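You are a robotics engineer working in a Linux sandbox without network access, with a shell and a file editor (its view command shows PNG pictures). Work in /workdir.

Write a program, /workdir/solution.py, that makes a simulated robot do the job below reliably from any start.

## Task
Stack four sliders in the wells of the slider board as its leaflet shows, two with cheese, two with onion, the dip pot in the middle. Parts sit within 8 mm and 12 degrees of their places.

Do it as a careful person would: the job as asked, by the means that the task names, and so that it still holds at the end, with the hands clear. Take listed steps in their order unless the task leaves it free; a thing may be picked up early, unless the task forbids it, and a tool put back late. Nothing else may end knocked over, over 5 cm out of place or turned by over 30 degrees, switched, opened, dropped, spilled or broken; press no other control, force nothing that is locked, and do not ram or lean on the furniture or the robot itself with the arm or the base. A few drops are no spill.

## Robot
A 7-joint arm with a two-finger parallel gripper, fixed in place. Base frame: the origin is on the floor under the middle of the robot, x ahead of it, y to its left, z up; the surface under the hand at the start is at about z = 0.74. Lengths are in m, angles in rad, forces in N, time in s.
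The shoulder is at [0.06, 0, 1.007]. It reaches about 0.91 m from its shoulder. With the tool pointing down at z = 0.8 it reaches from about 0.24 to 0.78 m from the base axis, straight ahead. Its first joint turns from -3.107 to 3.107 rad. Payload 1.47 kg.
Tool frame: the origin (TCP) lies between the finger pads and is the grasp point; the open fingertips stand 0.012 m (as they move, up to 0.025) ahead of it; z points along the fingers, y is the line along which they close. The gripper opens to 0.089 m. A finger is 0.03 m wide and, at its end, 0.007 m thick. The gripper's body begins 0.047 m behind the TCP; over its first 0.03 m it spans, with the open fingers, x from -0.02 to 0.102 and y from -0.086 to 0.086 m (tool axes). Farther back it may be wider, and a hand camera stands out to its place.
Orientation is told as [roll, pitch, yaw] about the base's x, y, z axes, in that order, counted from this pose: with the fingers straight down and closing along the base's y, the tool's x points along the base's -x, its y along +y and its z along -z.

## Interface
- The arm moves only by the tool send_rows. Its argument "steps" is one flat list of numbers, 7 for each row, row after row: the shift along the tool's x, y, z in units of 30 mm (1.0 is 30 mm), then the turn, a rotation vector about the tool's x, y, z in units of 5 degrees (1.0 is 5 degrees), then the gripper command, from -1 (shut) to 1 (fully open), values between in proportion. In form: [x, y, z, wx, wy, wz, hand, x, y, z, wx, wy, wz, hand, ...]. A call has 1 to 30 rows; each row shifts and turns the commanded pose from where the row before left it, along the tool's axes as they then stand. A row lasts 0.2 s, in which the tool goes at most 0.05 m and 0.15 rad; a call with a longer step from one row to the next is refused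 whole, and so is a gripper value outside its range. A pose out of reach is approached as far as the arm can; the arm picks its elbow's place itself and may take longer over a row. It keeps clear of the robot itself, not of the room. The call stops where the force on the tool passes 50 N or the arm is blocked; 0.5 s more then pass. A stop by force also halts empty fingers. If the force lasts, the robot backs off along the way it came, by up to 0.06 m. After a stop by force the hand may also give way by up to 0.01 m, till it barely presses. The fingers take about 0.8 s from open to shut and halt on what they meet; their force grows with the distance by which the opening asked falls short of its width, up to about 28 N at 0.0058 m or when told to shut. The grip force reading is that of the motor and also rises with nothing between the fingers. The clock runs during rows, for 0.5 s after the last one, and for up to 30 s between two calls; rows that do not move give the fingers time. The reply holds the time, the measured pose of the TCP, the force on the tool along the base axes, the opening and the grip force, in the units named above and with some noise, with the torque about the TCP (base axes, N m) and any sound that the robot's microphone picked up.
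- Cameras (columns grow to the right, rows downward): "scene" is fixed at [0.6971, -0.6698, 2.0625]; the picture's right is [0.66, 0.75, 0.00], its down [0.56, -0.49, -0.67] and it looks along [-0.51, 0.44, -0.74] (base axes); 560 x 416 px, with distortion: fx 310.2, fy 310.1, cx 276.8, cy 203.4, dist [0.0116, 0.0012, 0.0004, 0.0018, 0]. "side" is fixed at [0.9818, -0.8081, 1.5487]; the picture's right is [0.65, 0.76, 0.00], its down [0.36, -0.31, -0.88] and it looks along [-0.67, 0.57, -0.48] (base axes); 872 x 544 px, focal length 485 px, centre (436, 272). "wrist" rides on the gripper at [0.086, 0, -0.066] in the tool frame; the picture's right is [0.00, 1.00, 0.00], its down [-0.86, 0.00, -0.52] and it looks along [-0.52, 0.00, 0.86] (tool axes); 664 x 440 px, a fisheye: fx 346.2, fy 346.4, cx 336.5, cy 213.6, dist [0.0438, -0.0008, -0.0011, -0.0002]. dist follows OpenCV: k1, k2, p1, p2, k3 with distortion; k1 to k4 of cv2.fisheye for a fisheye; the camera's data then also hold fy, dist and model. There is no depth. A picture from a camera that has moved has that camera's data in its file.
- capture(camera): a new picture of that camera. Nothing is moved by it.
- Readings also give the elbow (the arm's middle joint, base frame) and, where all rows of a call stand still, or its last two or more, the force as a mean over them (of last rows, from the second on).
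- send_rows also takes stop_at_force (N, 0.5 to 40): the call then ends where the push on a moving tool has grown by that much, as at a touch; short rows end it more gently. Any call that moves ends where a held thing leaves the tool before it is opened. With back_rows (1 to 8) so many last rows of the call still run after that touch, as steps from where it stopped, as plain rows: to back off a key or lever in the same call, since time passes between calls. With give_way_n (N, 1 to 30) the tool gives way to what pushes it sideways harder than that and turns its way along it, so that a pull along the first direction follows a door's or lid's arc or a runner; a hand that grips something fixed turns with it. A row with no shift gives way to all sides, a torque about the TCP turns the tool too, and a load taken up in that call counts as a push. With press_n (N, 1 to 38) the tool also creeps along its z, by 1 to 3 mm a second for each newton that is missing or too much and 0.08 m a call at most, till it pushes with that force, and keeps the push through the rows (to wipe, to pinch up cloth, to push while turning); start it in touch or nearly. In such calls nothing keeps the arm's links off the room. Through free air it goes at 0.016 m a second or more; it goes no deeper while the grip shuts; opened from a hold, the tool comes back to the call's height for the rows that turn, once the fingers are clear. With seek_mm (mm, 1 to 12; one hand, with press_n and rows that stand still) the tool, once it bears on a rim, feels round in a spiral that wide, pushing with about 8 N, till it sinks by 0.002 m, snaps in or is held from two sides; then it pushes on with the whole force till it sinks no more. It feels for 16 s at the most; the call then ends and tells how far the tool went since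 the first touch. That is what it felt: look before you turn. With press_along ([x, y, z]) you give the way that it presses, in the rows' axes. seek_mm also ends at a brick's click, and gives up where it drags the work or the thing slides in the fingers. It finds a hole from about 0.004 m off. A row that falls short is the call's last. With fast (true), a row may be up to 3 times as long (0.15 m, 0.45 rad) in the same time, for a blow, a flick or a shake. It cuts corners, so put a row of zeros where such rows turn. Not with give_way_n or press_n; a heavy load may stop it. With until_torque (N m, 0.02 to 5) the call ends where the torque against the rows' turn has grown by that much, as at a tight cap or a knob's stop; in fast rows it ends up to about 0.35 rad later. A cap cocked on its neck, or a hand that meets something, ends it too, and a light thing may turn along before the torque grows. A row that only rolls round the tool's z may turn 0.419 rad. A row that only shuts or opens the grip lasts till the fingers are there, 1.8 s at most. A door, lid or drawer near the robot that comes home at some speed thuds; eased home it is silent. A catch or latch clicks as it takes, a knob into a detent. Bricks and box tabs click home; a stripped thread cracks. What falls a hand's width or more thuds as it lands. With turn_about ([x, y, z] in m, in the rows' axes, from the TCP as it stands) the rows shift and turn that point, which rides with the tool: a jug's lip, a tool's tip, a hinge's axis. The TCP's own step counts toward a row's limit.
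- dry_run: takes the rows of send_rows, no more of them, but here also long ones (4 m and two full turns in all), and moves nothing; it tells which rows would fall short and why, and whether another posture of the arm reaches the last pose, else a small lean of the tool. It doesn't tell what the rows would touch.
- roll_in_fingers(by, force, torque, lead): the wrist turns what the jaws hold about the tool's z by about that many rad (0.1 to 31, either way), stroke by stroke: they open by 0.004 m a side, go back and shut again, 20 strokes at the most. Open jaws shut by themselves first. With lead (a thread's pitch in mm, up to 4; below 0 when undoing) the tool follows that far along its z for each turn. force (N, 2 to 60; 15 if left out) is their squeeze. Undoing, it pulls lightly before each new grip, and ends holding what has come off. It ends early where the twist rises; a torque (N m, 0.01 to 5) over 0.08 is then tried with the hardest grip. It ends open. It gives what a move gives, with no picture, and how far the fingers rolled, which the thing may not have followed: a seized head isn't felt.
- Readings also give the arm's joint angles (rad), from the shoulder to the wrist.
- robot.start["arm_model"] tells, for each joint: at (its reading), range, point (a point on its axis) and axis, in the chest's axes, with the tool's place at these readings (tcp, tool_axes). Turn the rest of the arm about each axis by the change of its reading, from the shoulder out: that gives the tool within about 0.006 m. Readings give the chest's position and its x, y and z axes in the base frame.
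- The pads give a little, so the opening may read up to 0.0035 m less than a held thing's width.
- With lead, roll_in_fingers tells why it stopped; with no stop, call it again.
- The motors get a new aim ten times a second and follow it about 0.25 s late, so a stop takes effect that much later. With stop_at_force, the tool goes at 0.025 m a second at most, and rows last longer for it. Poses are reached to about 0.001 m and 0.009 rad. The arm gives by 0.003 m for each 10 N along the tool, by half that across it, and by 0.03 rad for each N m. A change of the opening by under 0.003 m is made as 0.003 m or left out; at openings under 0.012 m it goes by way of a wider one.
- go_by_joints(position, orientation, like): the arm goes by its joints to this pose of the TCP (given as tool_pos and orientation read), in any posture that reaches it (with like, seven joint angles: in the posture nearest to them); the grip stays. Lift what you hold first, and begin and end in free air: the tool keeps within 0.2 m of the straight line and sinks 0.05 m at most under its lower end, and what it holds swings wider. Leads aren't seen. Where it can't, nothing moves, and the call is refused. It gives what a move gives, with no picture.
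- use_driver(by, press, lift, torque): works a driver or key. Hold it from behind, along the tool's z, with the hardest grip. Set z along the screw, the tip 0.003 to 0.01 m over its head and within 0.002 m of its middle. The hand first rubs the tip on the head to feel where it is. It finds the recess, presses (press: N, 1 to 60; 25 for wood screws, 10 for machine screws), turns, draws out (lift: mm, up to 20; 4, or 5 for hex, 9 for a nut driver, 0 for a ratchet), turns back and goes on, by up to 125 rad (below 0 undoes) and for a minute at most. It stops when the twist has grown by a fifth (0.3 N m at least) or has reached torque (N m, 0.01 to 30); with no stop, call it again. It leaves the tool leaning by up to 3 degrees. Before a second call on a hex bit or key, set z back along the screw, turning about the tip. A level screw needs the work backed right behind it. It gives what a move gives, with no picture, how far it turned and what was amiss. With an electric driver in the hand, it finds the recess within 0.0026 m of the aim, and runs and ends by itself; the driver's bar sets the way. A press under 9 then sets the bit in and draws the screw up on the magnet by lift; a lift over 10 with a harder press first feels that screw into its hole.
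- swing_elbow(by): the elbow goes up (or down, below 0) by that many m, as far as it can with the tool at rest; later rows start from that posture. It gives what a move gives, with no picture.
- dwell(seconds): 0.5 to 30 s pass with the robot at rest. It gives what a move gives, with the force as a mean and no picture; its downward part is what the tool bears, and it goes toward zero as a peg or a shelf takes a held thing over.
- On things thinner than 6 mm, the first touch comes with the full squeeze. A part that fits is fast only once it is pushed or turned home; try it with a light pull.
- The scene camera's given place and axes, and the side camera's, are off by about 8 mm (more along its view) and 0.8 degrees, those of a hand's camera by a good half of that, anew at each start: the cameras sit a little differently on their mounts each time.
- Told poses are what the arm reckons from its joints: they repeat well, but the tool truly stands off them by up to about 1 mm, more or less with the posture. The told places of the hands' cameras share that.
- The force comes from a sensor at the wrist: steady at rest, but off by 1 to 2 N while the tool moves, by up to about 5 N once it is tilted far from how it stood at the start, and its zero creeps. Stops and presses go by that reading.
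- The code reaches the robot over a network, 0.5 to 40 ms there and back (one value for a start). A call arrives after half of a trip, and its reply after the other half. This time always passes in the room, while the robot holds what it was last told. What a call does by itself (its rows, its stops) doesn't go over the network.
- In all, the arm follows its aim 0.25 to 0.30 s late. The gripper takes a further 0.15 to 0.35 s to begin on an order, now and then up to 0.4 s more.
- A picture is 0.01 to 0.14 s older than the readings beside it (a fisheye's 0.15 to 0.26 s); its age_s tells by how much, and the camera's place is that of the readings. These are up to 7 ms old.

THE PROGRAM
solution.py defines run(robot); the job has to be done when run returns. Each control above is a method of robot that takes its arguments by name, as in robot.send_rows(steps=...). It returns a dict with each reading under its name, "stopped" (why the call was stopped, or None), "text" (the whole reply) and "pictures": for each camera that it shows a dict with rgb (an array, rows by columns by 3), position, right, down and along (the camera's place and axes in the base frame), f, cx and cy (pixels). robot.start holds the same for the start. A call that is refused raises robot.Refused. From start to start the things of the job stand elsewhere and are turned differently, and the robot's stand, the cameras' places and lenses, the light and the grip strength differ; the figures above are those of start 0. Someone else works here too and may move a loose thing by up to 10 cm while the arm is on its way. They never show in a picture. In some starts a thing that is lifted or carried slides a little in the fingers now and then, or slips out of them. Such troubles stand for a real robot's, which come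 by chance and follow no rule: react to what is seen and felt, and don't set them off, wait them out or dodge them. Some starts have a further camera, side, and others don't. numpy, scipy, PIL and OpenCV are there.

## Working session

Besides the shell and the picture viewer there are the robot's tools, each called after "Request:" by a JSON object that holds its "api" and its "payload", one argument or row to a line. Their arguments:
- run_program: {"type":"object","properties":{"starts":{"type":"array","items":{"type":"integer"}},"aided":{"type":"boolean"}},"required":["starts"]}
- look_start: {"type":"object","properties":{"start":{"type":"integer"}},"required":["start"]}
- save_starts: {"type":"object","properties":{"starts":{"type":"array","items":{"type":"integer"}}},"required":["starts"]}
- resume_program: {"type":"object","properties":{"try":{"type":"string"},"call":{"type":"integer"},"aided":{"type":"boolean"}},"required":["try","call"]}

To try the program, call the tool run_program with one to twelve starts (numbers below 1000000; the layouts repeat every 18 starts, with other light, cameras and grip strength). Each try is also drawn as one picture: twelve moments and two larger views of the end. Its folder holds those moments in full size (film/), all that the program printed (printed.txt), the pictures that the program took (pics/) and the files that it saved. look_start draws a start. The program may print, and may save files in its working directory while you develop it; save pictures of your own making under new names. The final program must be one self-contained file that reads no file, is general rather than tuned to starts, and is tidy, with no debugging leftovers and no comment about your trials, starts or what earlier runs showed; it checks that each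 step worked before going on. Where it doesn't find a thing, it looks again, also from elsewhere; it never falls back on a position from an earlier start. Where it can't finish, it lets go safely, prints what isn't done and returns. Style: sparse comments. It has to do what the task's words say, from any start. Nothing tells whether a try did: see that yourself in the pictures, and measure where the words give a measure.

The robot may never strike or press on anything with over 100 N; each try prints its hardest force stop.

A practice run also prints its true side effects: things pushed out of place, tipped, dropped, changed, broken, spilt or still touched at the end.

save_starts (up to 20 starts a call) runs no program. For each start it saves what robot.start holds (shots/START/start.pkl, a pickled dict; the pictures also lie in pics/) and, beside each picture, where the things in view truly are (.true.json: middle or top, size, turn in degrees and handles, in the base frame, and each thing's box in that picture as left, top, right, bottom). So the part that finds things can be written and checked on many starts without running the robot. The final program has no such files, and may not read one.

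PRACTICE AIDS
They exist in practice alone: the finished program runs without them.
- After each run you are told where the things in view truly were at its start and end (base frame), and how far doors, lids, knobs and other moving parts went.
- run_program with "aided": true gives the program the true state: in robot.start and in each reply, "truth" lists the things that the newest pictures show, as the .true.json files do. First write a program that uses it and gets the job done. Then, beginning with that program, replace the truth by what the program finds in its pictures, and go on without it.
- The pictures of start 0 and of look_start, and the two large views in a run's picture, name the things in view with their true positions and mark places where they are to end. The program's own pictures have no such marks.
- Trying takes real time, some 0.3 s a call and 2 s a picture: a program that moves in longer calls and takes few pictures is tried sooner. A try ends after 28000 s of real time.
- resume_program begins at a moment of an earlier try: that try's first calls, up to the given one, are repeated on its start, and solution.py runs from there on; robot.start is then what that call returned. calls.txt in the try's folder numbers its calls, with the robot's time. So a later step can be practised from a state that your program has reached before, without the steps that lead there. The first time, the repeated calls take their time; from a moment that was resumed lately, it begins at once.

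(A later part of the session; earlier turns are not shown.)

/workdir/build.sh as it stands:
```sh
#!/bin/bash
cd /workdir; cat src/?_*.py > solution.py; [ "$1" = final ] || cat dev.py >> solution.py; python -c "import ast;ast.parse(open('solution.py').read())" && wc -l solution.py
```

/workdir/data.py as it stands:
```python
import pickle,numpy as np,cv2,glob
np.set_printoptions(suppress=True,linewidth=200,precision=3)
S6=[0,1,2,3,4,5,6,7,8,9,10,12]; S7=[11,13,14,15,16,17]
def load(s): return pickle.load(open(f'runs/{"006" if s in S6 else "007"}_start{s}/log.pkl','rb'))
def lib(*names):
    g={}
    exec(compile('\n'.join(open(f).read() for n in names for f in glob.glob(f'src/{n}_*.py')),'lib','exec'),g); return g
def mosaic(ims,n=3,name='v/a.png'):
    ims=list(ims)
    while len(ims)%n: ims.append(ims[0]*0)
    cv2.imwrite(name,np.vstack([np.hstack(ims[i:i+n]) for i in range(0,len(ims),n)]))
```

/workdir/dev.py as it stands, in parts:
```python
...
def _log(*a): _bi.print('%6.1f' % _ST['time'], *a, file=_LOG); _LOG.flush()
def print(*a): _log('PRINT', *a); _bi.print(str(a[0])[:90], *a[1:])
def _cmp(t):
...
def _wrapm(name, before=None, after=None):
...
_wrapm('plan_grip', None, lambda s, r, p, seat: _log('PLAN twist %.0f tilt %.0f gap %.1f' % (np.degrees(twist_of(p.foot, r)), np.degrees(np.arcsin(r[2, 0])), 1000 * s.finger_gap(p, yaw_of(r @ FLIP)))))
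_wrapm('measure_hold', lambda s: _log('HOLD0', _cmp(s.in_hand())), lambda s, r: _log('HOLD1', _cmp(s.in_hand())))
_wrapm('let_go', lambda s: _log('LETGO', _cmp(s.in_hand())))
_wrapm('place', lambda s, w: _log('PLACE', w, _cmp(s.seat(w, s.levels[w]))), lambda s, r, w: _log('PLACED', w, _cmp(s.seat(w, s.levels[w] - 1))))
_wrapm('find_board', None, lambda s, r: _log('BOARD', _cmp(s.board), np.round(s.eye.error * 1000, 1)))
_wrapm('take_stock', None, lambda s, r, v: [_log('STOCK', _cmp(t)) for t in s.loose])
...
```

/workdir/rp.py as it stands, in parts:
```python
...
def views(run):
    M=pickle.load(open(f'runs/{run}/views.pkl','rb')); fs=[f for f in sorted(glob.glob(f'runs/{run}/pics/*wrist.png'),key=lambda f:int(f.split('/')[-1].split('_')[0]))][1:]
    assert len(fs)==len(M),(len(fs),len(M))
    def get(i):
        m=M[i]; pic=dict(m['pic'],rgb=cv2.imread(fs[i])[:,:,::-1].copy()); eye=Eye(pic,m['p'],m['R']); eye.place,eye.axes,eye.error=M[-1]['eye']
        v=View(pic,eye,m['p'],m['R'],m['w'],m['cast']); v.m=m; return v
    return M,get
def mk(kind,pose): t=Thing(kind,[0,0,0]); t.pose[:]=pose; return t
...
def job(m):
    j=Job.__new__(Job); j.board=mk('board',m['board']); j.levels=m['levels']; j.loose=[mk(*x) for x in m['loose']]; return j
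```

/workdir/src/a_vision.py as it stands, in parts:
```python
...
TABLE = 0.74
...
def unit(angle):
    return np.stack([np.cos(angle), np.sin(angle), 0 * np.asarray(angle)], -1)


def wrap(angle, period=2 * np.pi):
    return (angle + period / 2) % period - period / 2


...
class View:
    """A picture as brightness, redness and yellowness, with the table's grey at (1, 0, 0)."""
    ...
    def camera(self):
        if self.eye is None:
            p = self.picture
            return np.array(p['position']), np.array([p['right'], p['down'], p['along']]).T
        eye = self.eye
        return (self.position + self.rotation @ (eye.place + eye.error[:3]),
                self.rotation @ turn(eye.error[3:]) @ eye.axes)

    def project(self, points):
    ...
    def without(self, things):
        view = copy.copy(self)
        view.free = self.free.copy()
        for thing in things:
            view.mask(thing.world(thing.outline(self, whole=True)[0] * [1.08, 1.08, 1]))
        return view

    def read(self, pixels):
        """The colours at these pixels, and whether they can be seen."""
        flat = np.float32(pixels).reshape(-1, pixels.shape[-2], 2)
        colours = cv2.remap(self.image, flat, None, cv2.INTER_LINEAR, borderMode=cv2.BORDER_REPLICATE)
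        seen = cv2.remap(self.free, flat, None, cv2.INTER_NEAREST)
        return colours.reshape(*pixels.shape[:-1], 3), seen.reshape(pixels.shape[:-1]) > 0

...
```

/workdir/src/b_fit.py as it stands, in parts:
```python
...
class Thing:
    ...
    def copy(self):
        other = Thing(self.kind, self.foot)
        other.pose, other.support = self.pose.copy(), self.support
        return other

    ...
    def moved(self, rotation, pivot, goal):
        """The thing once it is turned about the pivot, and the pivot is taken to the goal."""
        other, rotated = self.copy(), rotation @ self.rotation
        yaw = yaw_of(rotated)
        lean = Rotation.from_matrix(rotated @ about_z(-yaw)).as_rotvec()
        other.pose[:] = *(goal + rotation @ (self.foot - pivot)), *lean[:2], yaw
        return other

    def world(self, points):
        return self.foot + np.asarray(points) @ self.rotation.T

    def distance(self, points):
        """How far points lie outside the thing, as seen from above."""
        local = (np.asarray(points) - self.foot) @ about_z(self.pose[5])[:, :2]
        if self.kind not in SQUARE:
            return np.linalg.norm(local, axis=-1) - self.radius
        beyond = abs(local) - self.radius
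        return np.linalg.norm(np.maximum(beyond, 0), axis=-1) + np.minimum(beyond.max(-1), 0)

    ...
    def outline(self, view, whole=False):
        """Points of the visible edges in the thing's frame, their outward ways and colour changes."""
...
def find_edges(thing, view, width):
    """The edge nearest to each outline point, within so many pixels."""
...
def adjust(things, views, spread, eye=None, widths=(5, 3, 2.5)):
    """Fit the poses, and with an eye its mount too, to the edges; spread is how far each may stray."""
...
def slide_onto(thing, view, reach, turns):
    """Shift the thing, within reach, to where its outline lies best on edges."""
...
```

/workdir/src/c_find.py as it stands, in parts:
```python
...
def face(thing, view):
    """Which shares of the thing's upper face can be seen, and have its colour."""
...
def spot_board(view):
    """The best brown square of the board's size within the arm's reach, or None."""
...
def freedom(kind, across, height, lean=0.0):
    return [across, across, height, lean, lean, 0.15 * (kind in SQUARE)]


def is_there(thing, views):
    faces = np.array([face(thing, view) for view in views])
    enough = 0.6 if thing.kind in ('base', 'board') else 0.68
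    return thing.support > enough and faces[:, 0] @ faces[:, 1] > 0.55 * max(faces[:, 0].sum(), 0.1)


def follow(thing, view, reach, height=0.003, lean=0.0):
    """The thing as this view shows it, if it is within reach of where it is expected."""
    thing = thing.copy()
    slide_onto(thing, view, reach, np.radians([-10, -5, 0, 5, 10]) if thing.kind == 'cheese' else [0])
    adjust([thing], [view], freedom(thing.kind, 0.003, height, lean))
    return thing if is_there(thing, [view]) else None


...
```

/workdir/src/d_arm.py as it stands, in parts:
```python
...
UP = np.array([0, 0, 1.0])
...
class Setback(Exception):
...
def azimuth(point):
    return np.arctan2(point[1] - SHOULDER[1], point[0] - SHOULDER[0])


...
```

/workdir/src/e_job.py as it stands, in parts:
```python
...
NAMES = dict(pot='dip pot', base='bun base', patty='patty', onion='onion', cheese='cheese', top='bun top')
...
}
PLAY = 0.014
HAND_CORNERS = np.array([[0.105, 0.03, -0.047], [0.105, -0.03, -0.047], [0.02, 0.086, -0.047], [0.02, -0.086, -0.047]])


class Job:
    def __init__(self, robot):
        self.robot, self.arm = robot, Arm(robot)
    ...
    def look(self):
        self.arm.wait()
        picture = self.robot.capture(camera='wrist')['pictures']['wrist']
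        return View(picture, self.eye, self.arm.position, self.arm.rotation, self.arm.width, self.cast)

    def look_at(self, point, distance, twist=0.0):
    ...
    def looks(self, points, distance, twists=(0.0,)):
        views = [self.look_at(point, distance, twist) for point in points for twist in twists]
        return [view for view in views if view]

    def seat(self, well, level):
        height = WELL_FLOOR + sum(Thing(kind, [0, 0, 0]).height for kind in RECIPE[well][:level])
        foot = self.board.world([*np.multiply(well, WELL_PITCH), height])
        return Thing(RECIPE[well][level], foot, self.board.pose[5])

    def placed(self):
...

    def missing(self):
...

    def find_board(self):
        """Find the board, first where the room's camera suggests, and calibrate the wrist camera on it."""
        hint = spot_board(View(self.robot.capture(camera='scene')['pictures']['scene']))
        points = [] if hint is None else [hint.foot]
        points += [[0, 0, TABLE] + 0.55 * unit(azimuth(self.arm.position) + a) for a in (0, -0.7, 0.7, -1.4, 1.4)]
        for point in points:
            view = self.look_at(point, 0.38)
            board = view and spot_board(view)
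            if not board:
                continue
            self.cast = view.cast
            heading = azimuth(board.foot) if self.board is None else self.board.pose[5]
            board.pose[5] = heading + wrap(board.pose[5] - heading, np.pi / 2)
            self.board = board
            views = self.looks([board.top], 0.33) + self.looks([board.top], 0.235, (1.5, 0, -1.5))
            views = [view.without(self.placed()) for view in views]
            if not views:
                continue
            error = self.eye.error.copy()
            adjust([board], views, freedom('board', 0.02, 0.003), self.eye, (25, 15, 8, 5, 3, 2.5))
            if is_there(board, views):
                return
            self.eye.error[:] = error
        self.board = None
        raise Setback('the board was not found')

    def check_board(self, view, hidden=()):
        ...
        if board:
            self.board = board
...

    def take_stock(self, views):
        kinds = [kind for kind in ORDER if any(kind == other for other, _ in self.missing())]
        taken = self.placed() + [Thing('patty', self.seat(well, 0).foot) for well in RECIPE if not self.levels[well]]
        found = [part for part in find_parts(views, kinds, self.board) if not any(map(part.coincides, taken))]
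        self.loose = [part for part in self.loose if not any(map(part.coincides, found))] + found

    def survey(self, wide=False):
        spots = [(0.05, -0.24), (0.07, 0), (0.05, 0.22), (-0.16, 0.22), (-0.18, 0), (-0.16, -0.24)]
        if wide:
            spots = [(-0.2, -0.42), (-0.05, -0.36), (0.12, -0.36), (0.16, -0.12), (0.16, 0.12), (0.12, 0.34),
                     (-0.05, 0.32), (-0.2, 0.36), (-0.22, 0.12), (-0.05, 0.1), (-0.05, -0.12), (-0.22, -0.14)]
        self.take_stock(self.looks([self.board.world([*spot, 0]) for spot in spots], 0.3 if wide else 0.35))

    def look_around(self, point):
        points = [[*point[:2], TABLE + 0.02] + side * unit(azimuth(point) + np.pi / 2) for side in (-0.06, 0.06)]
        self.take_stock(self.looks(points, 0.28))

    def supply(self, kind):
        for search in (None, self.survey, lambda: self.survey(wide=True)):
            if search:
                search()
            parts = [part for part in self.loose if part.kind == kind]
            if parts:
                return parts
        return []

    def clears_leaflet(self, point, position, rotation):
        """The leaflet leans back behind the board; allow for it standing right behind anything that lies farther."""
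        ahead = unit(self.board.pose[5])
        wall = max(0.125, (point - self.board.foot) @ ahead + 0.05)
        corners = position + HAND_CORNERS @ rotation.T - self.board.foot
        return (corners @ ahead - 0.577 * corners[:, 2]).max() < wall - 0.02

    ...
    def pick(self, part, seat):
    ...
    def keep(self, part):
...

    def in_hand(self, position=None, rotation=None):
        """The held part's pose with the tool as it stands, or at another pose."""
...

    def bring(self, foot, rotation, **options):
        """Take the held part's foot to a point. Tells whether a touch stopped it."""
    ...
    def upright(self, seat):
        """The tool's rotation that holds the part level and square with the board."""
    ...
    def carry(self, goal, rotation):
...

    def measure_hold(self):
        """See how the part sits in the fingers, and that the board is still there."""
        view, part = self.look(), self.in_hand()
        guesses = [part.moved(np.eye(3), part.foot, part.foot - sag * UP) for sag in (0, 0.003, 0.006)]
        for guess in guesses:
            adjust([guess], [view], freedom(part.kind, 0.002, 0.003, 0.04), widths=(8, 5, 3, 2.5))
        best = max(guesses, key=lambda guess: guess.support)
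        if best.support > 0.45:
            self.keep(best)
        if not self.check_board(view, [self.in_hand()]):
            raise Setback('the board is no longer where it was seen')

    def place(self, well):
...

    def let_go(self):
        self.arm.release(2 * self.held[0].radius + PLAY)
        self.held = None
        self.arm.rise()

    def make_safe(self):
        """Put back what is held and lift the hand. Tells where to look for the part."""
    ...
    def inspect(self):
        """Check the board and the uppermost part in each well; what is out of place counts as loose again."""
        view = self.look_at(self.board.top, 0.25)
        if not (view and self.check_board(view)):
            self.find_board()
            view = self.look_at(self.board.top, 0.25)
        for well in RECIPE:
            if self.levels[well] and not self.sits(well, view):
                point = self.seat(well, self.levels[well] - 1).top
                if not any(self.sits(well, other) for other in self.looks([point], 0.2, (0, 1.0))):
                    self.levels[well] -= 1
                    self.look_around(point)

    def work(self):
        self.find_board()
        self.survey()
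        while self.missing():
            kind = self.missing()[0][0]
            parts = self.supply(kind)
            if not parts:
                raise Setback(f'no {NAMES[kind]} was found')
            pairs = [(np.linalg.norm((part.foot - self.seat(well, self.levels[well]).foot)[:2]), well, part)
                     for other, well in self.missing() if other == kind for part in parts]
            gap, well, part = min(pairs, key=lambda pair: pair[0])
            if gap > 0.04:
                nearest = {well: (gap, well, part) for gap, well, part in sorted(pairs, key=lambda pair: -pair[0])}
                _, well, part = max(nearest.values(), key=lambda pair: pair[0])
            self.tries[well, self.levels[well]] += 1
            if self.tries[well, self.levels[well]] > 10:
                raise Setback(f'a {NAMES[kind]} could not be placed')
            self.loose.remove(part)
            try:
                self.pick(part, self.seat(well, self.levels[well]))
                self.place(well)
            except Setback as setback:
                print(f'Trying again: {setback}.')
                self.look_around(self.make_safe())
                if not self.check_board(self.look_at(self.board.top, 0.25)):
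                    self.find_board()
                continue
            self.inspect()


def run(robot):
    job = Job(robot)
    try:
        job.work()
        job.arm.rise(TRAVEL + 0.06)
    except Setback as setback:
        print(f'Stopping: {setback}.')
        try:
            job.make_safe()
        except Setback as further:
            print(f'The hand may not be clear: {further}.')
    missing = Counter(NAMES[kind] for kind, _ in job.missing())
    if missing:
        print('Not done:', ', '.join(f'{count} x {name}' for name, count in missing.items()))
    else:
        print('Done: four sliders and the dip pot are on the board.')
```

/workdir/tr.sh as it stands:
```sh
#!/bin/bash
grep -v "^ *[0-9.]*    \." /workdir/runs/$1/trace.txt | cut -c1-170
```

```bash
cd /workdir && cat > x1.py <<'E'
from rp import *
for run in ('013_start3','013_start0'):
  M,get=views(run)
  V=[get(i) for i in range(0,11)]; eye=V[0].eye; eye.error=M[5]['eye'][2].copy()
  for v in V: v.eye=eye
  b=mk('board',M[5]['board'])
  adjust([b],V[1:],freedom('board',0.02,0.003),eye,(8,5,3,2.5))
  for i,m in enumerate(M):
    if not m['held']: continue
    v=get(i); v.eye=eye; j=job(m); h=mk(*m['held'])
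    w=v.without([*j.placed(),*j.loose,h]); t=j.board.copy(); slide_onto(t,w,0.004,[0]); adjust([t],[w],freedom('board',0.003,0))
    P,px,n,wt,seen=find_edges(t,w,2.5)
    print(run,i,m['held'][0],'sup %.2f'%t.support,'seen',seen.reshape(4,-1).sum(1),np.round(face(t,w),2),((t.pose-b.pose)*1000).round(1)[[0,1,5]])
E
python x1.py; ./tr.sh 013_start0 | grep -B22 -A22 NOTSIT | head -80
```

```text
013_start3 13 pot sup 0.62 seen [19 23  8 22] [0.53 0.87] [-0.5  0.7 -1.5]
013_start3 17 base sup 0.68 seen [24 15  0 15] [0.39 0.98] [-2.   1.2 -0.5]
013_start3 21 base sup 0.67 seen [ 0 11  7 12] [0.54 0.94] [-0.9 -1.9 -3.8]
013_start3 25 base sup 0.85 seen [23 12  0  5] [0.26 0.73] [ 3.8  3.8 -1.4]
013_start3 35 base sup 0.90 seen [ 0 12  1  0] [0.37 0.69] [-0.8 -0.5 -1.8]
013_start3 39 patty sup 0.63 seen [24 14  4 11] [0.14 0.67] [ 0.1 -0.9 -1.2]
013_start3 43 patty sup 0.78 seen [ 0 14  1  4] [0.38 0.76] [-1.5 -0.9 -1.2]
013_start3 47 patty sup 0.81 seen [24  8  4 16] [0.15 1.  ] [-0.3 -0.8 -0.8]
013_start3 69 patty sup 0.69 seen [ 0  7  2 14] [0.38 0.97] [-0.9 -1.6 -1.2]
013_start3 73 onion sup 0.81 seen [24  9  0  6] [0.14 0.51] [ 3.3  3.2 -1.1]
013_start3 79 onion sup 0.88 seen [24 10  0  6] [0.14 0.52] [ 3.6  3.3 -2.8]
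013_start3 85 onion sup 0.87 seen [24 10  0  5] [0.14 0.51] [ 3.6  3.5 -3.1]
013_start3 91 onion sup 0.87 seen [24 10  0  5] [0.14 0.51] [ 3.6  3.3 -3.1]
013_start3 97 onion sup 0.85 seen [24 10  0  6] [0.15 0.52] [ 3.6  3.  -1. ]
013_start3 103 onion sup 0.86 seen [24  8  0  5] [0.13 0.47] [-0.5  0.  -2. ]
013_start3 109 onion sup 0.88 seen [24  9  0  5] [0.13 0.38] [-0.3  0.1 -1.6]
013_start3 115 onion sup 0.87 seen [24 10  0  5] [0.14 0.48] [ 3.4  3.2 -3.9]
013_start3 121 onion sup 0.83 seen [24 10  0  5] [0.14 0.49] [ 3.4  3.3 -3.8]
013_start3 127 onion sup 0.83 seen [24 10  0  6] [0.15 0.4 ] [ 3.7  3.3 -0.2]
013_start0 13 pot sup 0.99 seen [24 18  7 18] [0.52 1.  ] [-0.  -0.5  1.4]
013_start0 17 base sup 0.95 seen [24 15  2 14] [0.38 0.98] [-0.1 -0.4 -0.9]
013_start0 21 base sup 0.96 seen [ 0 12  8 12] [0.55 0.93] [-0.6 -0.7 -3.8]
013_start0 25 base sup 0.78 seen [ 0 12  4  3] [0.42 0.86] [-3.8 -4.2 -0.5]
013_start0 29 base sup 0.99 seen [24 10  0  8] [0.15 0.96] [-0.1 -0.5 -0.3]
013_start0 33 patty sup 0.96 seen [24 13  4 10] [0.15 0.94] [ 0.2 -0.2 -0.2]
013_start0 37 patty sup 0.94 seen [24  5  3 15] [0.15 1.  ] [ 0.2 -0.4  0. ]
013_start0 41 patty sup 0.99 seen [ 0 14  2  7] [0.39 0.93] [-0.  -0.3  0.6]
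013_start0 45 patty sup 0.96 seen [ 0  8  2 14] [0.39 0.96] [-0.  -0.3 -1.5]
013_start0 49 onion sup 0.95 seen [24 12  2  7] [0.17 0.9 ] [ 0.1 -0.4  0.7]
013_start0 53 onion sup 0.97 seen [24  6  1 14] [0.17 0.97] [ 0.2 -0.4  0.7]
013_start0 57 cheese sup 0.99 seen [ 0 15  3  8] [0.4  0.93] [ 0.5  0.1 -0.6]
013_start0 61 cheese sup 0.95 seen [ 0  8  3 14] [0.41 0.96] [ 0.2 -0.  -1.4]
013_start0 65 top sup 0.96 seen [24  8  3 10] [0.15 0.98] [ 0.4 -0.3 -1.3]
013_start0 69 top sup 0.98 seen [ 0  8  2 14] [0.4  0.95] [-0.  -0.2 -0.1]
013_start0 73 top sup 0.97 seen [ 0 16  1  7] [0.41 0.87] [-0.  -0.3 -0.2]
013_start0 81 top sup 0.99 seen [ 0 16  1  7] [0.41 0.87] [-0.1 -0.4 -0.5]
013_start0 90 top sup 0.98 seen [24 14  3  3] [0.12 0.92] [ 0.2 -0.2 -0.2]
 533.2 PICK top [165.8, 566.9, 744.7] lean 0.0 sup 0.93 ERR [-1.2, -1.1, 1.2] tilt 0
 533.2 PLAN twist 0 tilt 0 gap 124.1
 536.5 PIC 71
 536.5 follow top [166.4, 567.5, 744.3] lean 0.0 sup 0.94 ERR [-0.6, -0.5, 0.8] tilt 0
 536.5 settle_pose top [166.3, 567.4, 744.2] lean 0.0 sup 0.94 ERR [-0.7, -0.6, 0.7] tilt 0
 541.6 PIC 72
 541.6 follow top [166.4, 567.5, 744.5] lean 0.0 sup 0.90 ERR [-0.6, -0.5, 1.0] tilt 0
 541.6 settle_pose top [166.4, 567.5, 744.5] lean 0.0 sup 0.92 ERR [-0.6, -0.5, 1.0] tilt 0
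 548.3 GRIPPED 0.0549 6.3
 548.3 PLACE (-1, 1) top [380.7, 466.2, 787.5] lean 0.0 sup 0.00 ERR [-73.3, 72.2, 1.0] tilt 0
 553.2 HOLD0 top [381.6, 465.7, 801.4] lean 0.2 sup 0.92 ERR [-0.4, -1.4, 0.9] tilt 0
 554.2 PIC 73
 554.2 follow board [456.8, 468.8, 740.5] lean 0.0 sup 0.92 ERR [1.8, 2.8, 1.0] tilt 0 dyaw 0.4
 554.2 HOLD1 top [381.0, 466.1, 801.5] lean 1.3 sup 0.94 ERR [-0.9, -0.7, 1.0] tilt 0
 558.1 LETGO top [382.8, 470.0, 787.1] lean 1.3 sup 0.94 ERR [-1.1, -0.8, 0.6] tilt 0
 561.5 PLACED (-1, 1) top [383.3, 469.6, 787.5] lean 0.0 sup 0.00 ERR [-0.7, -1.4, 1.0] tilt 0
 564.0 PIC 74
 564.0 follow board [454.4, 466.0, 740.5] lean 0.0 sup 0.99 ERR [-0.6, -0.0, 1.0] tilt 0 dyaw 0.5
 564.0 follow pot [454.2, 465.8, 752.4] lean 0.1 sup 0.99 ERR [-0.8, -0.3, 0.4] tilt 0
 564.0 follow onion [455.9, 540.7, 782.2] lean 0.1 sup 0.84 ERR [-75.1, 73.7, 0.7] tilt 0
 564.0 follow top [528.4, 465.7, 789.1] lean 0.4 sup 0.95 ERR [-0.5, -0.4, 0.6] tilt 0
 564.0 follow top [383.0, 470.0, 787.3] lean 0.3 sup 0.90 ERR [-1.1, -1.0, 0.8] tilt 0
 564.0 NOTSIT (-1, 1)
 566.3 PIC 75
 569.9 PIC 76
 569.9 follow top [383.3, 470.3, 787.3] lean 0.1 sup 0.96 ERR [-0.7, -0.7, 0.8] tilt 0
 569.9 NOTSIT (-1, 1)
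 569.9 follow top [383.9, 469.8, 787.3] lean 0.0 sup 0.93 ERR [-0.1, -1.2, 0.8] tilt 0
 569.9 NOTSIT (-1, 1)
 573.5 PIC 77
 575.8 PIC 78
 575.8 STOCK top [383.6, 470.2, 787.6] lean 0.0 sup 0.84 ERR [-0.4, -0.8, 1.1] tilt 0
 575.8 STOCK top [322.2, 724.8, 747.4] lean 0.0 sup 0.93 ERR [-61.8, 253.8, -39.1] tilt 0
 575.8 follow top [454.0, 392.9, 787.5] lean 0.4 sup 0.92 ERR [-0.1, -1.0, 1.0] tilt 0
 575.8 PICK top [383.6, 470.2, 787.6] lean 0.0 sup 0.84 ERR [-0.4, -0.8, 1.1] tilt 0
 575.8 PLAN twist 0 tilt 0 gap 17.1
 578.8 PIC 79
 578.8 follow top [383.4, 470.2, 787.1] lean 0.0 sup 0.91 ERR [-0.6, -0.8, 0.6] tilt 0
 578.8 settle_pose top [383.5, 470.2, 787.1] lean 0.0 sup 0.93 ERR [-0.5, -0.8, 0.6] tilt 0
 582.1 PIC 80
 582.1 follow top [383.4, 470.6, 787.4] lean 0.0 sup 0.93 ERR [-0.6, -0.4, 0.9] tilt 0
 582.1 settle_pose top [383.4, 470.4, 787.3] lean 0.0 sup 0.92 ERR [-0.6, -0.6, 0.8] tilt 0
 588.9 GRIPPED 0.0549 4.4
 588.9 PLACE (-1, 1) top [380.8, 466.6, 787.5] lean 0.0 sup 0.00 ERR [-3.2, -4.4, 1.0] tilt 0
 591.6 HOLD0 top [381.0, 466.3, 801.0] lean 0.1 sup 0.92 ERR [-1.0, -0.6, 0.5] tilt 0
 592.6 PIC 81
 592.6 follow board [454.9, 466.9, 740.5] lean 0.0 sup 0.99 ERR [-0.1, 0.9, 1.0] tilt 0 dyaw 0.4
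 592.6 HOLD1 top [381.1, 466.1, 801.1] lean 0.9 sup 0.95 ERR [-0.8, -0.7, 0.6] tilt 0
 596.7 LETGO top [381.7, 467.7, 787.1] lean 0.9 sup 0.95 ERR [-1.2, -1.1, 0.6] tilt 0
 600.0 PLACED (-1, 1) top [381.4, 467.7, 787.5] lean 0.0 sup 0.00 ERR [-1.6, -0.3, 1.0] tilt 0
 602.8 PIC 82
```

```bash
cd /workdir && python - <<'E'
import re
s=open('src/e_job.py').read()
a=s.index("    def find_board(self):"); b=s.index("    def take_stock")
s=s[:a]+'''    def find_board(self, eye=None):
        """Find the board, first where the room's camera suggests. Gives the views that it was fitted to."""
        hint = spot_board(View(self.robot.capture(camera='scene')['pictures']['scene']))
        points = [thing.foot for thing in (hint, self.board) if thing]
        points += [[0, 0, TABLE] + 0.55 * unit(azimuth(self.arm.position) + a) for a in (0, -0.7, 0.7, -1.4, 1.4)]
        for point in points:
            view = self.look_at(point, 0.38)
            board = view and spot_board(view)
            if not board:
                continue
            heading = self.board.pose[5] if any(self.levels.values()) else azimuth(board.foot)
            board.pose[5] = heading + wrap(board.pose[5] - heading, np.pi / 2)
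            self.board, self.cast = board, view.cast
            views = self.looks([board.top], 0.33) + self.looks([board.top], 0.235, (1.5, 0, -1.5))
            views = [view.without(self.placed()) for view in views]
            if not views:
                continue
            if eye:
                eye.error[:] = 0
            adjust([board], views, freedom('board', 0.02, 0.003), eye, (25, 15, 8, 5, 3, 2.5))
            if is_there(board, views):
                return views
        raise Setback('the board was not found')

    def prepare(self):
        """Calibrate the wrist camera on the board from all sides, and note the loose parts."""
        for _ in range(3):
            views, around = self.find_board(self.eye), self.survey(NEARBY, 0.35)
            adjust([self.board], views + around, freedom('board', 0.005, 0.003), self.eye, (8, 5, 3, 2.5))
            if self.board.support > 0.75:
                return self.take_stock(around)
        raise Setback('the camera could not be calibrated on the board')

    def view_board(self):
        for attempt in range(3):
            if attempt:
                self.find_board()
            view = self.look_at(self.board.top, 0.25)
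            board = view and follow(self.board, view.without(self.placed() + self.loose), 0.002, height=0)
            if board:
                self.board = board
                return view
        raise Setback('the board cannot be seen')

    def board_stays(self, view):
        """Whether the board's edges, both ways, still lie where they did."""
        weight, seen = find_edges(self.board, view.without([*self.placed(), *self.loose, self.in_hand()]), 7)[3:]
        hits, seen = np.reshape([weight, seen], (2, 2, 2, -1)).sum((1, 3))
        return np.all(hits >= 0.5 * (seen - 4))

'''+s[b:]
a=s.index("    def survey(self"); b=s.index("    def look_around")
s=s[:a]+'''    def survey(self, spots, distance):
        return self.looks([self.board.world([*spot, 0]) for spot in spots], distance)

'''+s[b:]
a=s.index("    def supply(self"); b=s.index("    def clears_leaflet")
s=s[:a]+'''    def supply(self, kind):
        """The loose parts of a kind; if none is known, look farther and farther."""
        for search in (None, (NEARBY, 0.35), (FARTHER, 0.3), (NEARBY + FARTHER, 0.22)):
            if search:
                self.take_stock(self.survey(*search))
            parts = [part for part in self.loose if part.kind == kind]
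            if parts:
                return parts
        raise Setback(f'no {NAMES[kind]} was found')

'''+s[b:]
s=s.replace('''PLAY = 0.014
''','''PLAY = 0.014
# Where to look for parts, in the board's frame.
NEARBY = [(0.05, -0.24), (0.07, 0), (0.05, 0.22), (-0.16, 0.22), (-0.18, 0), (-0.16, -0.24)]
FARTHER = [(-0.2, -0.42), (-0.05, -0.36), (0.12, -0.36), (0.16, -0.12), (0.16, 0.12), (0.12, 0.34),
           (-0.05, 0.32), (-0.2, 0.36), (-0.22, 0.12), (-0.05, 0.1), (-0.05, -0.12), (-0.22, -0.14)]
''')
s=s.replace('''        if not self.check_board(view, [self.in_hand()]):''','''        if not self.board_stays(view):''')
s=s.replace('''        view = self.look_at(self.board.top, 0.25)
        if not (view and self.check_board(view)):
            self.find_board()
            view = self.look_at(self.board.top, 0.25)
        for well''','''        view = self.view_board()
        for well''')
a=s.index("    def work(self):"); b=s.index("def run(robot)")
s=s[:a]+'''    def choose(self):
        """The next well and its part: one that is all but in place, or else the well farthest from any."""
        kind = self.missing()[0][0]
        parts, choices = self.supply(kind), []
        for well in [well for other, well in self.missing() if other == kind]:
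            gaps = [np.hypot(*(part.foot - self.seat(well, self.levels[well]).foot)[:2]) for part in parts]
            choices.append((min(gaps), well, parts[np.argmin(gaps)]))
        choices.sort(key=lambda choice: choice[0])
        return choices[0 if choices[0][0] < 0.04 else -1][1:]

    def recover(self):
        for last in (False, False, True):
            try:
                self.look_around(self.make_safe())
                return self.inspect()
            except Setback:
                if last:
                    raise

    def work(self):
        self.prepare()
        while self.missing():
            well, part = self.choose()
            self.tries[well, self.levels[well]] += 1
            if self.tries[well, self.levels[well]] > 10:
                raise Setback(f'the {NAMES[part.kind]} could not be placed')
            self.loose.remove(part)
            try:
                self.pick(part, self.seat(well, self.levels[well]))
                self.place(well)
                self.inspect()
            except Setback as setback:
                print(f'Trying again: {setback}.')
                self.recover()


'''+s[b:]
open('src/e_job.py','w').write(s)
d=open('dev.py').read()
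d=d.replace("_wrapm('find_board', None, lambda s, r: _log(","_wrapm('prepare', None, lambda s, r: _log('CALIB', _cmp(s.board), np.round(s.eye.error * 1000, 1)))\n_wrapm('find_board', None, lambda s, r, *a: _log(")
open('dev.py','w').write(d)
E
./build.sh; cat > x1.py <<'E'
from rp import *
rng=np.random.default_rng(0)
for run in ('013_start3','013_start0'):
  M,get=views(run)
  V=[get(i) for i in range(0,11)]; eye=V[0].eye; eye.error=M[5]['eye'][2].copy()
  for v in V: v.eye=eye
  b=mk('board',M[5]['board'])
  adjust([b],V[1:],freedom('board',0.02,0.003),eye,(8,5,3,2.5))
  res=[]
  for i,m in enumerate(M):
    if not m['held']: continue
    v=get(i); v.eye=eye; j=job(m); h=mk(*m['held']); j.in_hand=lambda:h
    r=[]
    for d in (0,0.001,0.002,0.005,0.01,0.03,0.06):
        k=0
        for a in rng.uniform(0,6.28,10):
            j.board=b.copy(); j.board.pose[:3]+=d*unit(a); k+=j.board_stays(v)
        r.append(k)
    res.append(r)
  print(np.array(res).T)
E
python x1.py
```

```text
1014 solution.py
[[10 10 10 10 10 10 10 10 10 10 10 10 10 10 10 10 10 10 10]
 [10 10 10 10 10 10 10 10 10 10 10 10 10 10 10 10 10 10 10]
 [10 10 10 10  9 10 10 10 10 10 10 10 10 10 10 10 10 10 10]
 [ 1  7 10  2  3  8  4  6  1  8  7  4  6  6  8  7  6  5  7]
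 [ 1  5  2  3  1  5  3  5  3  3  4  2  8  3  5  1  6  2  4]
 [ 5  1  6  2  1  1  3  5  3  2  4  0  1  0  1  2  4  1  3]
 [ 3  4  0  0  0  1  3  4  1  1  0  1  2  3  1  2  1  1  0]]
[[10 10 10 10 10 10 10 10 10 10 10 10 10 10 10 10 10 10]
 [10 10 10 10 10 10 10 10 10 10 10 10 10 10 10 10 10 10]
 [10 10 10 10 10 10 10 10 10 10 10 10 10 10 10 10 10 10]
 [ 1  7 10  2  9  5  8  3  3  9  8  6  8  8  8  6  4  7]
 [ 1  5  3  1  4  6  8  3  4  6  8  5  5  6  3  6  5  4]
 [ 1  1  3  1  1  0  4  1  7  2  5  3  2  6  3  2  4  5]
 [ 1  2  0  1  2  1  2  5  0  1  3  5  4  5  2  6  3  3]]
```

```bash
cd /workdir && python - <<'E'
s=open('src/e_job.py').read()
a=s.index("    def board_stays(self"); b=s.index("    def take_stock")
s=s[:a]+'''    def board_stays(self, view):
        """Whether each of the board's edges in view still has wood within it and none beyond."""
        view = view.without([*self.placed(), *self.loose, self.in_hand()])
        points, out, _ = self.board.outline(view)
        bands = np.array([points - 0.004 * out, points + 0.006 * out - self.board.height * UP])
        colours, seen = view.read(view.project(self.board.world(bands)))
        light, red, yellow = np.moveaxis(colours, -1, 0)
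        wood = (red > 0.1 * light) & (red > yellow)
        hidden = self.board.distance(bands[1] @ np.eye(3)) < 0
        wrong, seen = np.reshape([seen & (wood != [[True], [False]]), seen], (2, 8, -1)).sum(-1)
        return np.all(wrong <= 0.6 * seen + 2)

'''+s[b:]
open('src/e_job.py','w').write(s)
E
echo
```

```text
(no output)
```

```bash
cd /workdir && python - <<'E'
s=open('src/e_job.py').read()
a=s.index("    def board_stays(self"); b=s.index("    def take_stock")
s=s[:a]+'''    def board_stays(self, view):
        """Whether each of the board's edges in view still has wood within it and none beyond."""
        view = view.without([*self.placed(), *self.loose, self.in_hand()])
        points, out, _ = self.board.outline(view)
        side_shows = ((view.camera()[0] - self.board.foot) @ self.board.rotation * out).sum(1) > self.board.radius
        bands = np.array([points - 0.004 * out, points + 0.005 * out - np.outer(side_shows, self.board.height * UP)])
        colours, seen = view.read(view.project(self.board.world(bands)))
        light, red, yellow = np.moveaxis(colours, -1, 0)
        wood = (red > 0.1 * light) & (red > yellow)
        wrong, seen = np.reshape([seen & (wood != [[True], [False]]), seen], (2, 8, -1)).sum(-1)
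        return np.all(wrong <= 0.6 * seen + 2)

'''+s[b:]
open('src/e_job.py','w').write(s)
E
python x1.py
```

```text
[[10 10 10 10 10 10 10 10 10 10 10 10 10 10 10 10 10 10 10]
 [10 10 10 10 10 10 10 10 10 10 10 10 10 10 10 10 10 10 10]
 [10 10 10 10 10 10 10 10 10 10 10 10 10 10 10 10 10 10 10]
 [ 5  8  5 10  7  6  7  8  5  6  8  8  8  9 10  5  8  6 10]
 [ 0  2  0  1  4  0  4  0  6  0  0  1  0  0  0  0  0  0  0]
 [ 0  0  0  1  1  1  0  0  1  0  0  0  0  0  0  0  0  0  0]
 [ 0  0  1  0  2  0  0  1  0  0  0  0  0  0  0  0  0  0  0]]
[[10 10 10 10 10 10 10 10 10 10 10 10 10 10 10 10 10 10]
 [10 10 10 10 10 10 10 10 10 10 10 10 10 10 10 10 10 10]
 [10 10 10 10 10 10 10 10 10 10 10 10 10 10 10 10 10 10]
 [ 7  6  3  5  9  8  6  6  9  8  9  7  8  9  9  6 10  5]
 [ 0  0  0  4  2  1  1  1  4  0  1  1  5  0  3  4  2  0]
 [ 0  0  0  0  0  3  0  2  0  0  0  0  1  0  0  0  1  0]
 [ 0  0  0  0  2  0  2  0  0  0  0  0  0  0  0  0  0  0]]
```

```bash
cd /workdir && python - <<'E'
s=open('src/e_job.py').read()
a=s.index("    def measure_hold(self"); b=s.index("    def let_go")
s=s[:a]+'''    def measure_hold(self, view):
        """See how the part sits in the fingers."""
        part = self.in_hand()
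        guesses = [part.moved(np.eye(3), part.foot, part.foot - sag * UP) for sag in (0, 0.003, 0.006)]
        for guess in guesses:
            adjust([guess], [view], freedom(part.kind, 0.002, 0.003, 0.04), widths=(8, 5, 3, 2.5))
        best = max(guesses, key=lambda guess: guess.support)
        if best.support > 0.45:
            self.keep(best)

    def place(self, well):
        level = self.levels[well]
        seat = self.seat(well, level)
        name = NAMES[seat.kind]
        self.carry(seat.foot, self.upright(seat))
        self.bring(seat.foot + 0.014 * UP, self.arm.rotation, step=0.004, touch=3)
        for nudge in ((0, 0), (0, 0), (1, 0), (-1, 0), (0, 1), (0, -1)):
            view = self.look()
            self.measure_hold(view)
            if self.tries[well, level] < 4 and not self.board_stays(view):
                raise Setback('the board is no longer where it was seen')
            foot, rotation = seat.foot + seat.rotation[:, :2] @ nudge * 0.0015, self.upright(seat)
            self.bring(foot + 0.0075 * UP, rotation, step=0.003, touch=3)
            if not self.bring(foot - 0.008 * UP, rotation, step=0.001, touch=2.5):
                raise Setback(f'nothing was felt under the {name}')
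            if level > 0 or self.in_hand().foot[2] < foot[2] + 0.003:
                break
            self.bring(self.in_hand().foot + 0.008 * UP, rotation, step=0.004)
        else:
            raise Setback(f'the {name} does not go into its well')
        if self.in_hand().foot[2] > foot[2] + 0.008:
            raise Setback(f'something lies where the {name} belongs')
        self.let_go()
        self.levels[well] += 1

'''+s[b:]
open('src/e_job.py','w').write(s)
d=open('dev.py').read()
d=d.replace("_wrapm('measure_hold', lambda s: _log('HOLD0', _cmp(s.in_hand())), lambda s, r:","_wrapm('measure_hold', lambda s, v: _log('HOLD0', _cmp(s.in_hand())), lambda s, r, v:")
open('dev.py','w').write(d)
E
./build.sh; grep -A6 "HOLD1" runs/013_start0/trace.txt | grep -c "force\|push"; grep -c HOLD1 runs/013_start0/trace.txt; grep -A5 "HOLD1" runs/013_start0/trace.txt | sed -n 1,22p | cut -c1-220
```

```text
1022 solution.py
18
18
  80.5 HOLD1 pot [454.9, 465.9, 767.0] lean 0.3 sup 0.89 ERR [-0.2, -0.2, 2.0] tilt 0
  81.8    . 62 [0.4539, 0.4652, 0.7994] [-0.005, 0.245, -2.367] F [-0.1, 0.0, -0.3] w 0.0353 10.2 q6 0.47 q7 -0.07 
  84.4    . 63 [0.4542, 0.4655, 0.7926] [-0.005, 0.245, -2.365] F [-0.1, 0.2, 0.1] w 0.0353 10.1 q6 0.47 q7 -0.10 stopped in row 10: the force on the tool changed by as much as was ask
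  84.4 LETGO pot [454.9, 466.2, 753.4] lean 0.3 sup 0.89 ERR [-0.2, 0.1, 1.4] tilt 0
  85.5    . 64 [0.4542, 0.4655, 0.7926] [-0.005, 0.245, -2.365] F [-0.2, -0.2, 0.0] w 0.0496 0.0 q6 0.47 q7 -0.10 
  86.6    . 65 [0.4542, 0.4655, 0.7926] [-0.005, 0.245, -2.365] F [0.0, 0.1, -0.1] w 0.0496 0.0 q6 0.47 q7 -0.10 
--
 112.1 HOLD1 base [527.2, 464.8, 766.0] lean 0.5 sup 0.85 ERR [-0.8, -1.2, -0.0] tilt 0
 113.2    . 85 [0.5285, 0.465, 0.7885] [-0.002, 0.034, -2.365] F [-0.2, 0.1, -0.1] w 0.0552 4.5 q6 0.94 q7 -0.14 
 116.0    . 86 [0.5286, 0.4652, 0.7807] [-0.002, 0.034, -2.365] F [-0.3, -0.1, 0.4] w 0.0552 5.2 q6 0.93 q7 -0.14 stopped in row 11: the force on the tool changed by as much as was ask
 116.0 LETGO base [528.1, 464.5, 752.1] lean 0.4 sup 0.85 ERR [-1.0, -0.6, 0.1] tilt 0
 117.2    . 87 [0.5286, 0.4652, 0.7807] [-0.002, 0.034, -2.365] F [0.0, 0.1, 0.0] w 0.0698 0.0 q6 0.93 q7 -0.14 
 118.2    . 88 [0.5286, 0.4652, 0.7807] [-0.002, 0.035, -2.365] F [0.1, 0.1, 0.1] w 0.0698 0.1 q6 0.93 q7 -0.14 
--
 145.0 HOLD1 base [453.3, 391.9, 765.7] lean 0.4 sup 0.87 ERR [-0.7, -1.0, -0.3] tilt 0
 146.0    . 108 [0.4529, 0.3914, 0.7905] [-0.002, 0.002, -2.366] F [-0.4, -0.3, -0.3] w 0.0542 5.0 q6 0.76 q7 -0.15 
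 148.8    . 109 [0.4536, 0.3916, 0.7828] [0.0, 0.002, -2.366] F [0.0, 0.1, 0.1] w 0.0542 5.0 q6 0.74 q7 -0.15 stopped in row 11: the force on the tool changed by as much as was ask
 148.8 LETGO base [453.5, 391.6, 752.2] lean 0.4 sup 0.87 ERR [-0.5, -0.3, 0.2] tilt 0
 149.9    . 110 [0.4535, 0.3916, 0.7828] [0.0, 0.002, -2.366] F [0.2, -0.1, -0.1] w 0.0701 0.1 q6 0.74 q7 -0.15 
 150.9    . 111 [0.4536, 0.3916, 0.7828] [0.0, 0.003, -2.366] F [0.0, -0.1, -0.2] w 0.0701 0.2 q6 0.74 q7 -0.15 
--
 175.2 HOLD1 base [380.0, 466.8, 766.1] lean 1.8 sup 0.87 ERR [-0.9, -0.4, 1.1] tilt 2
```

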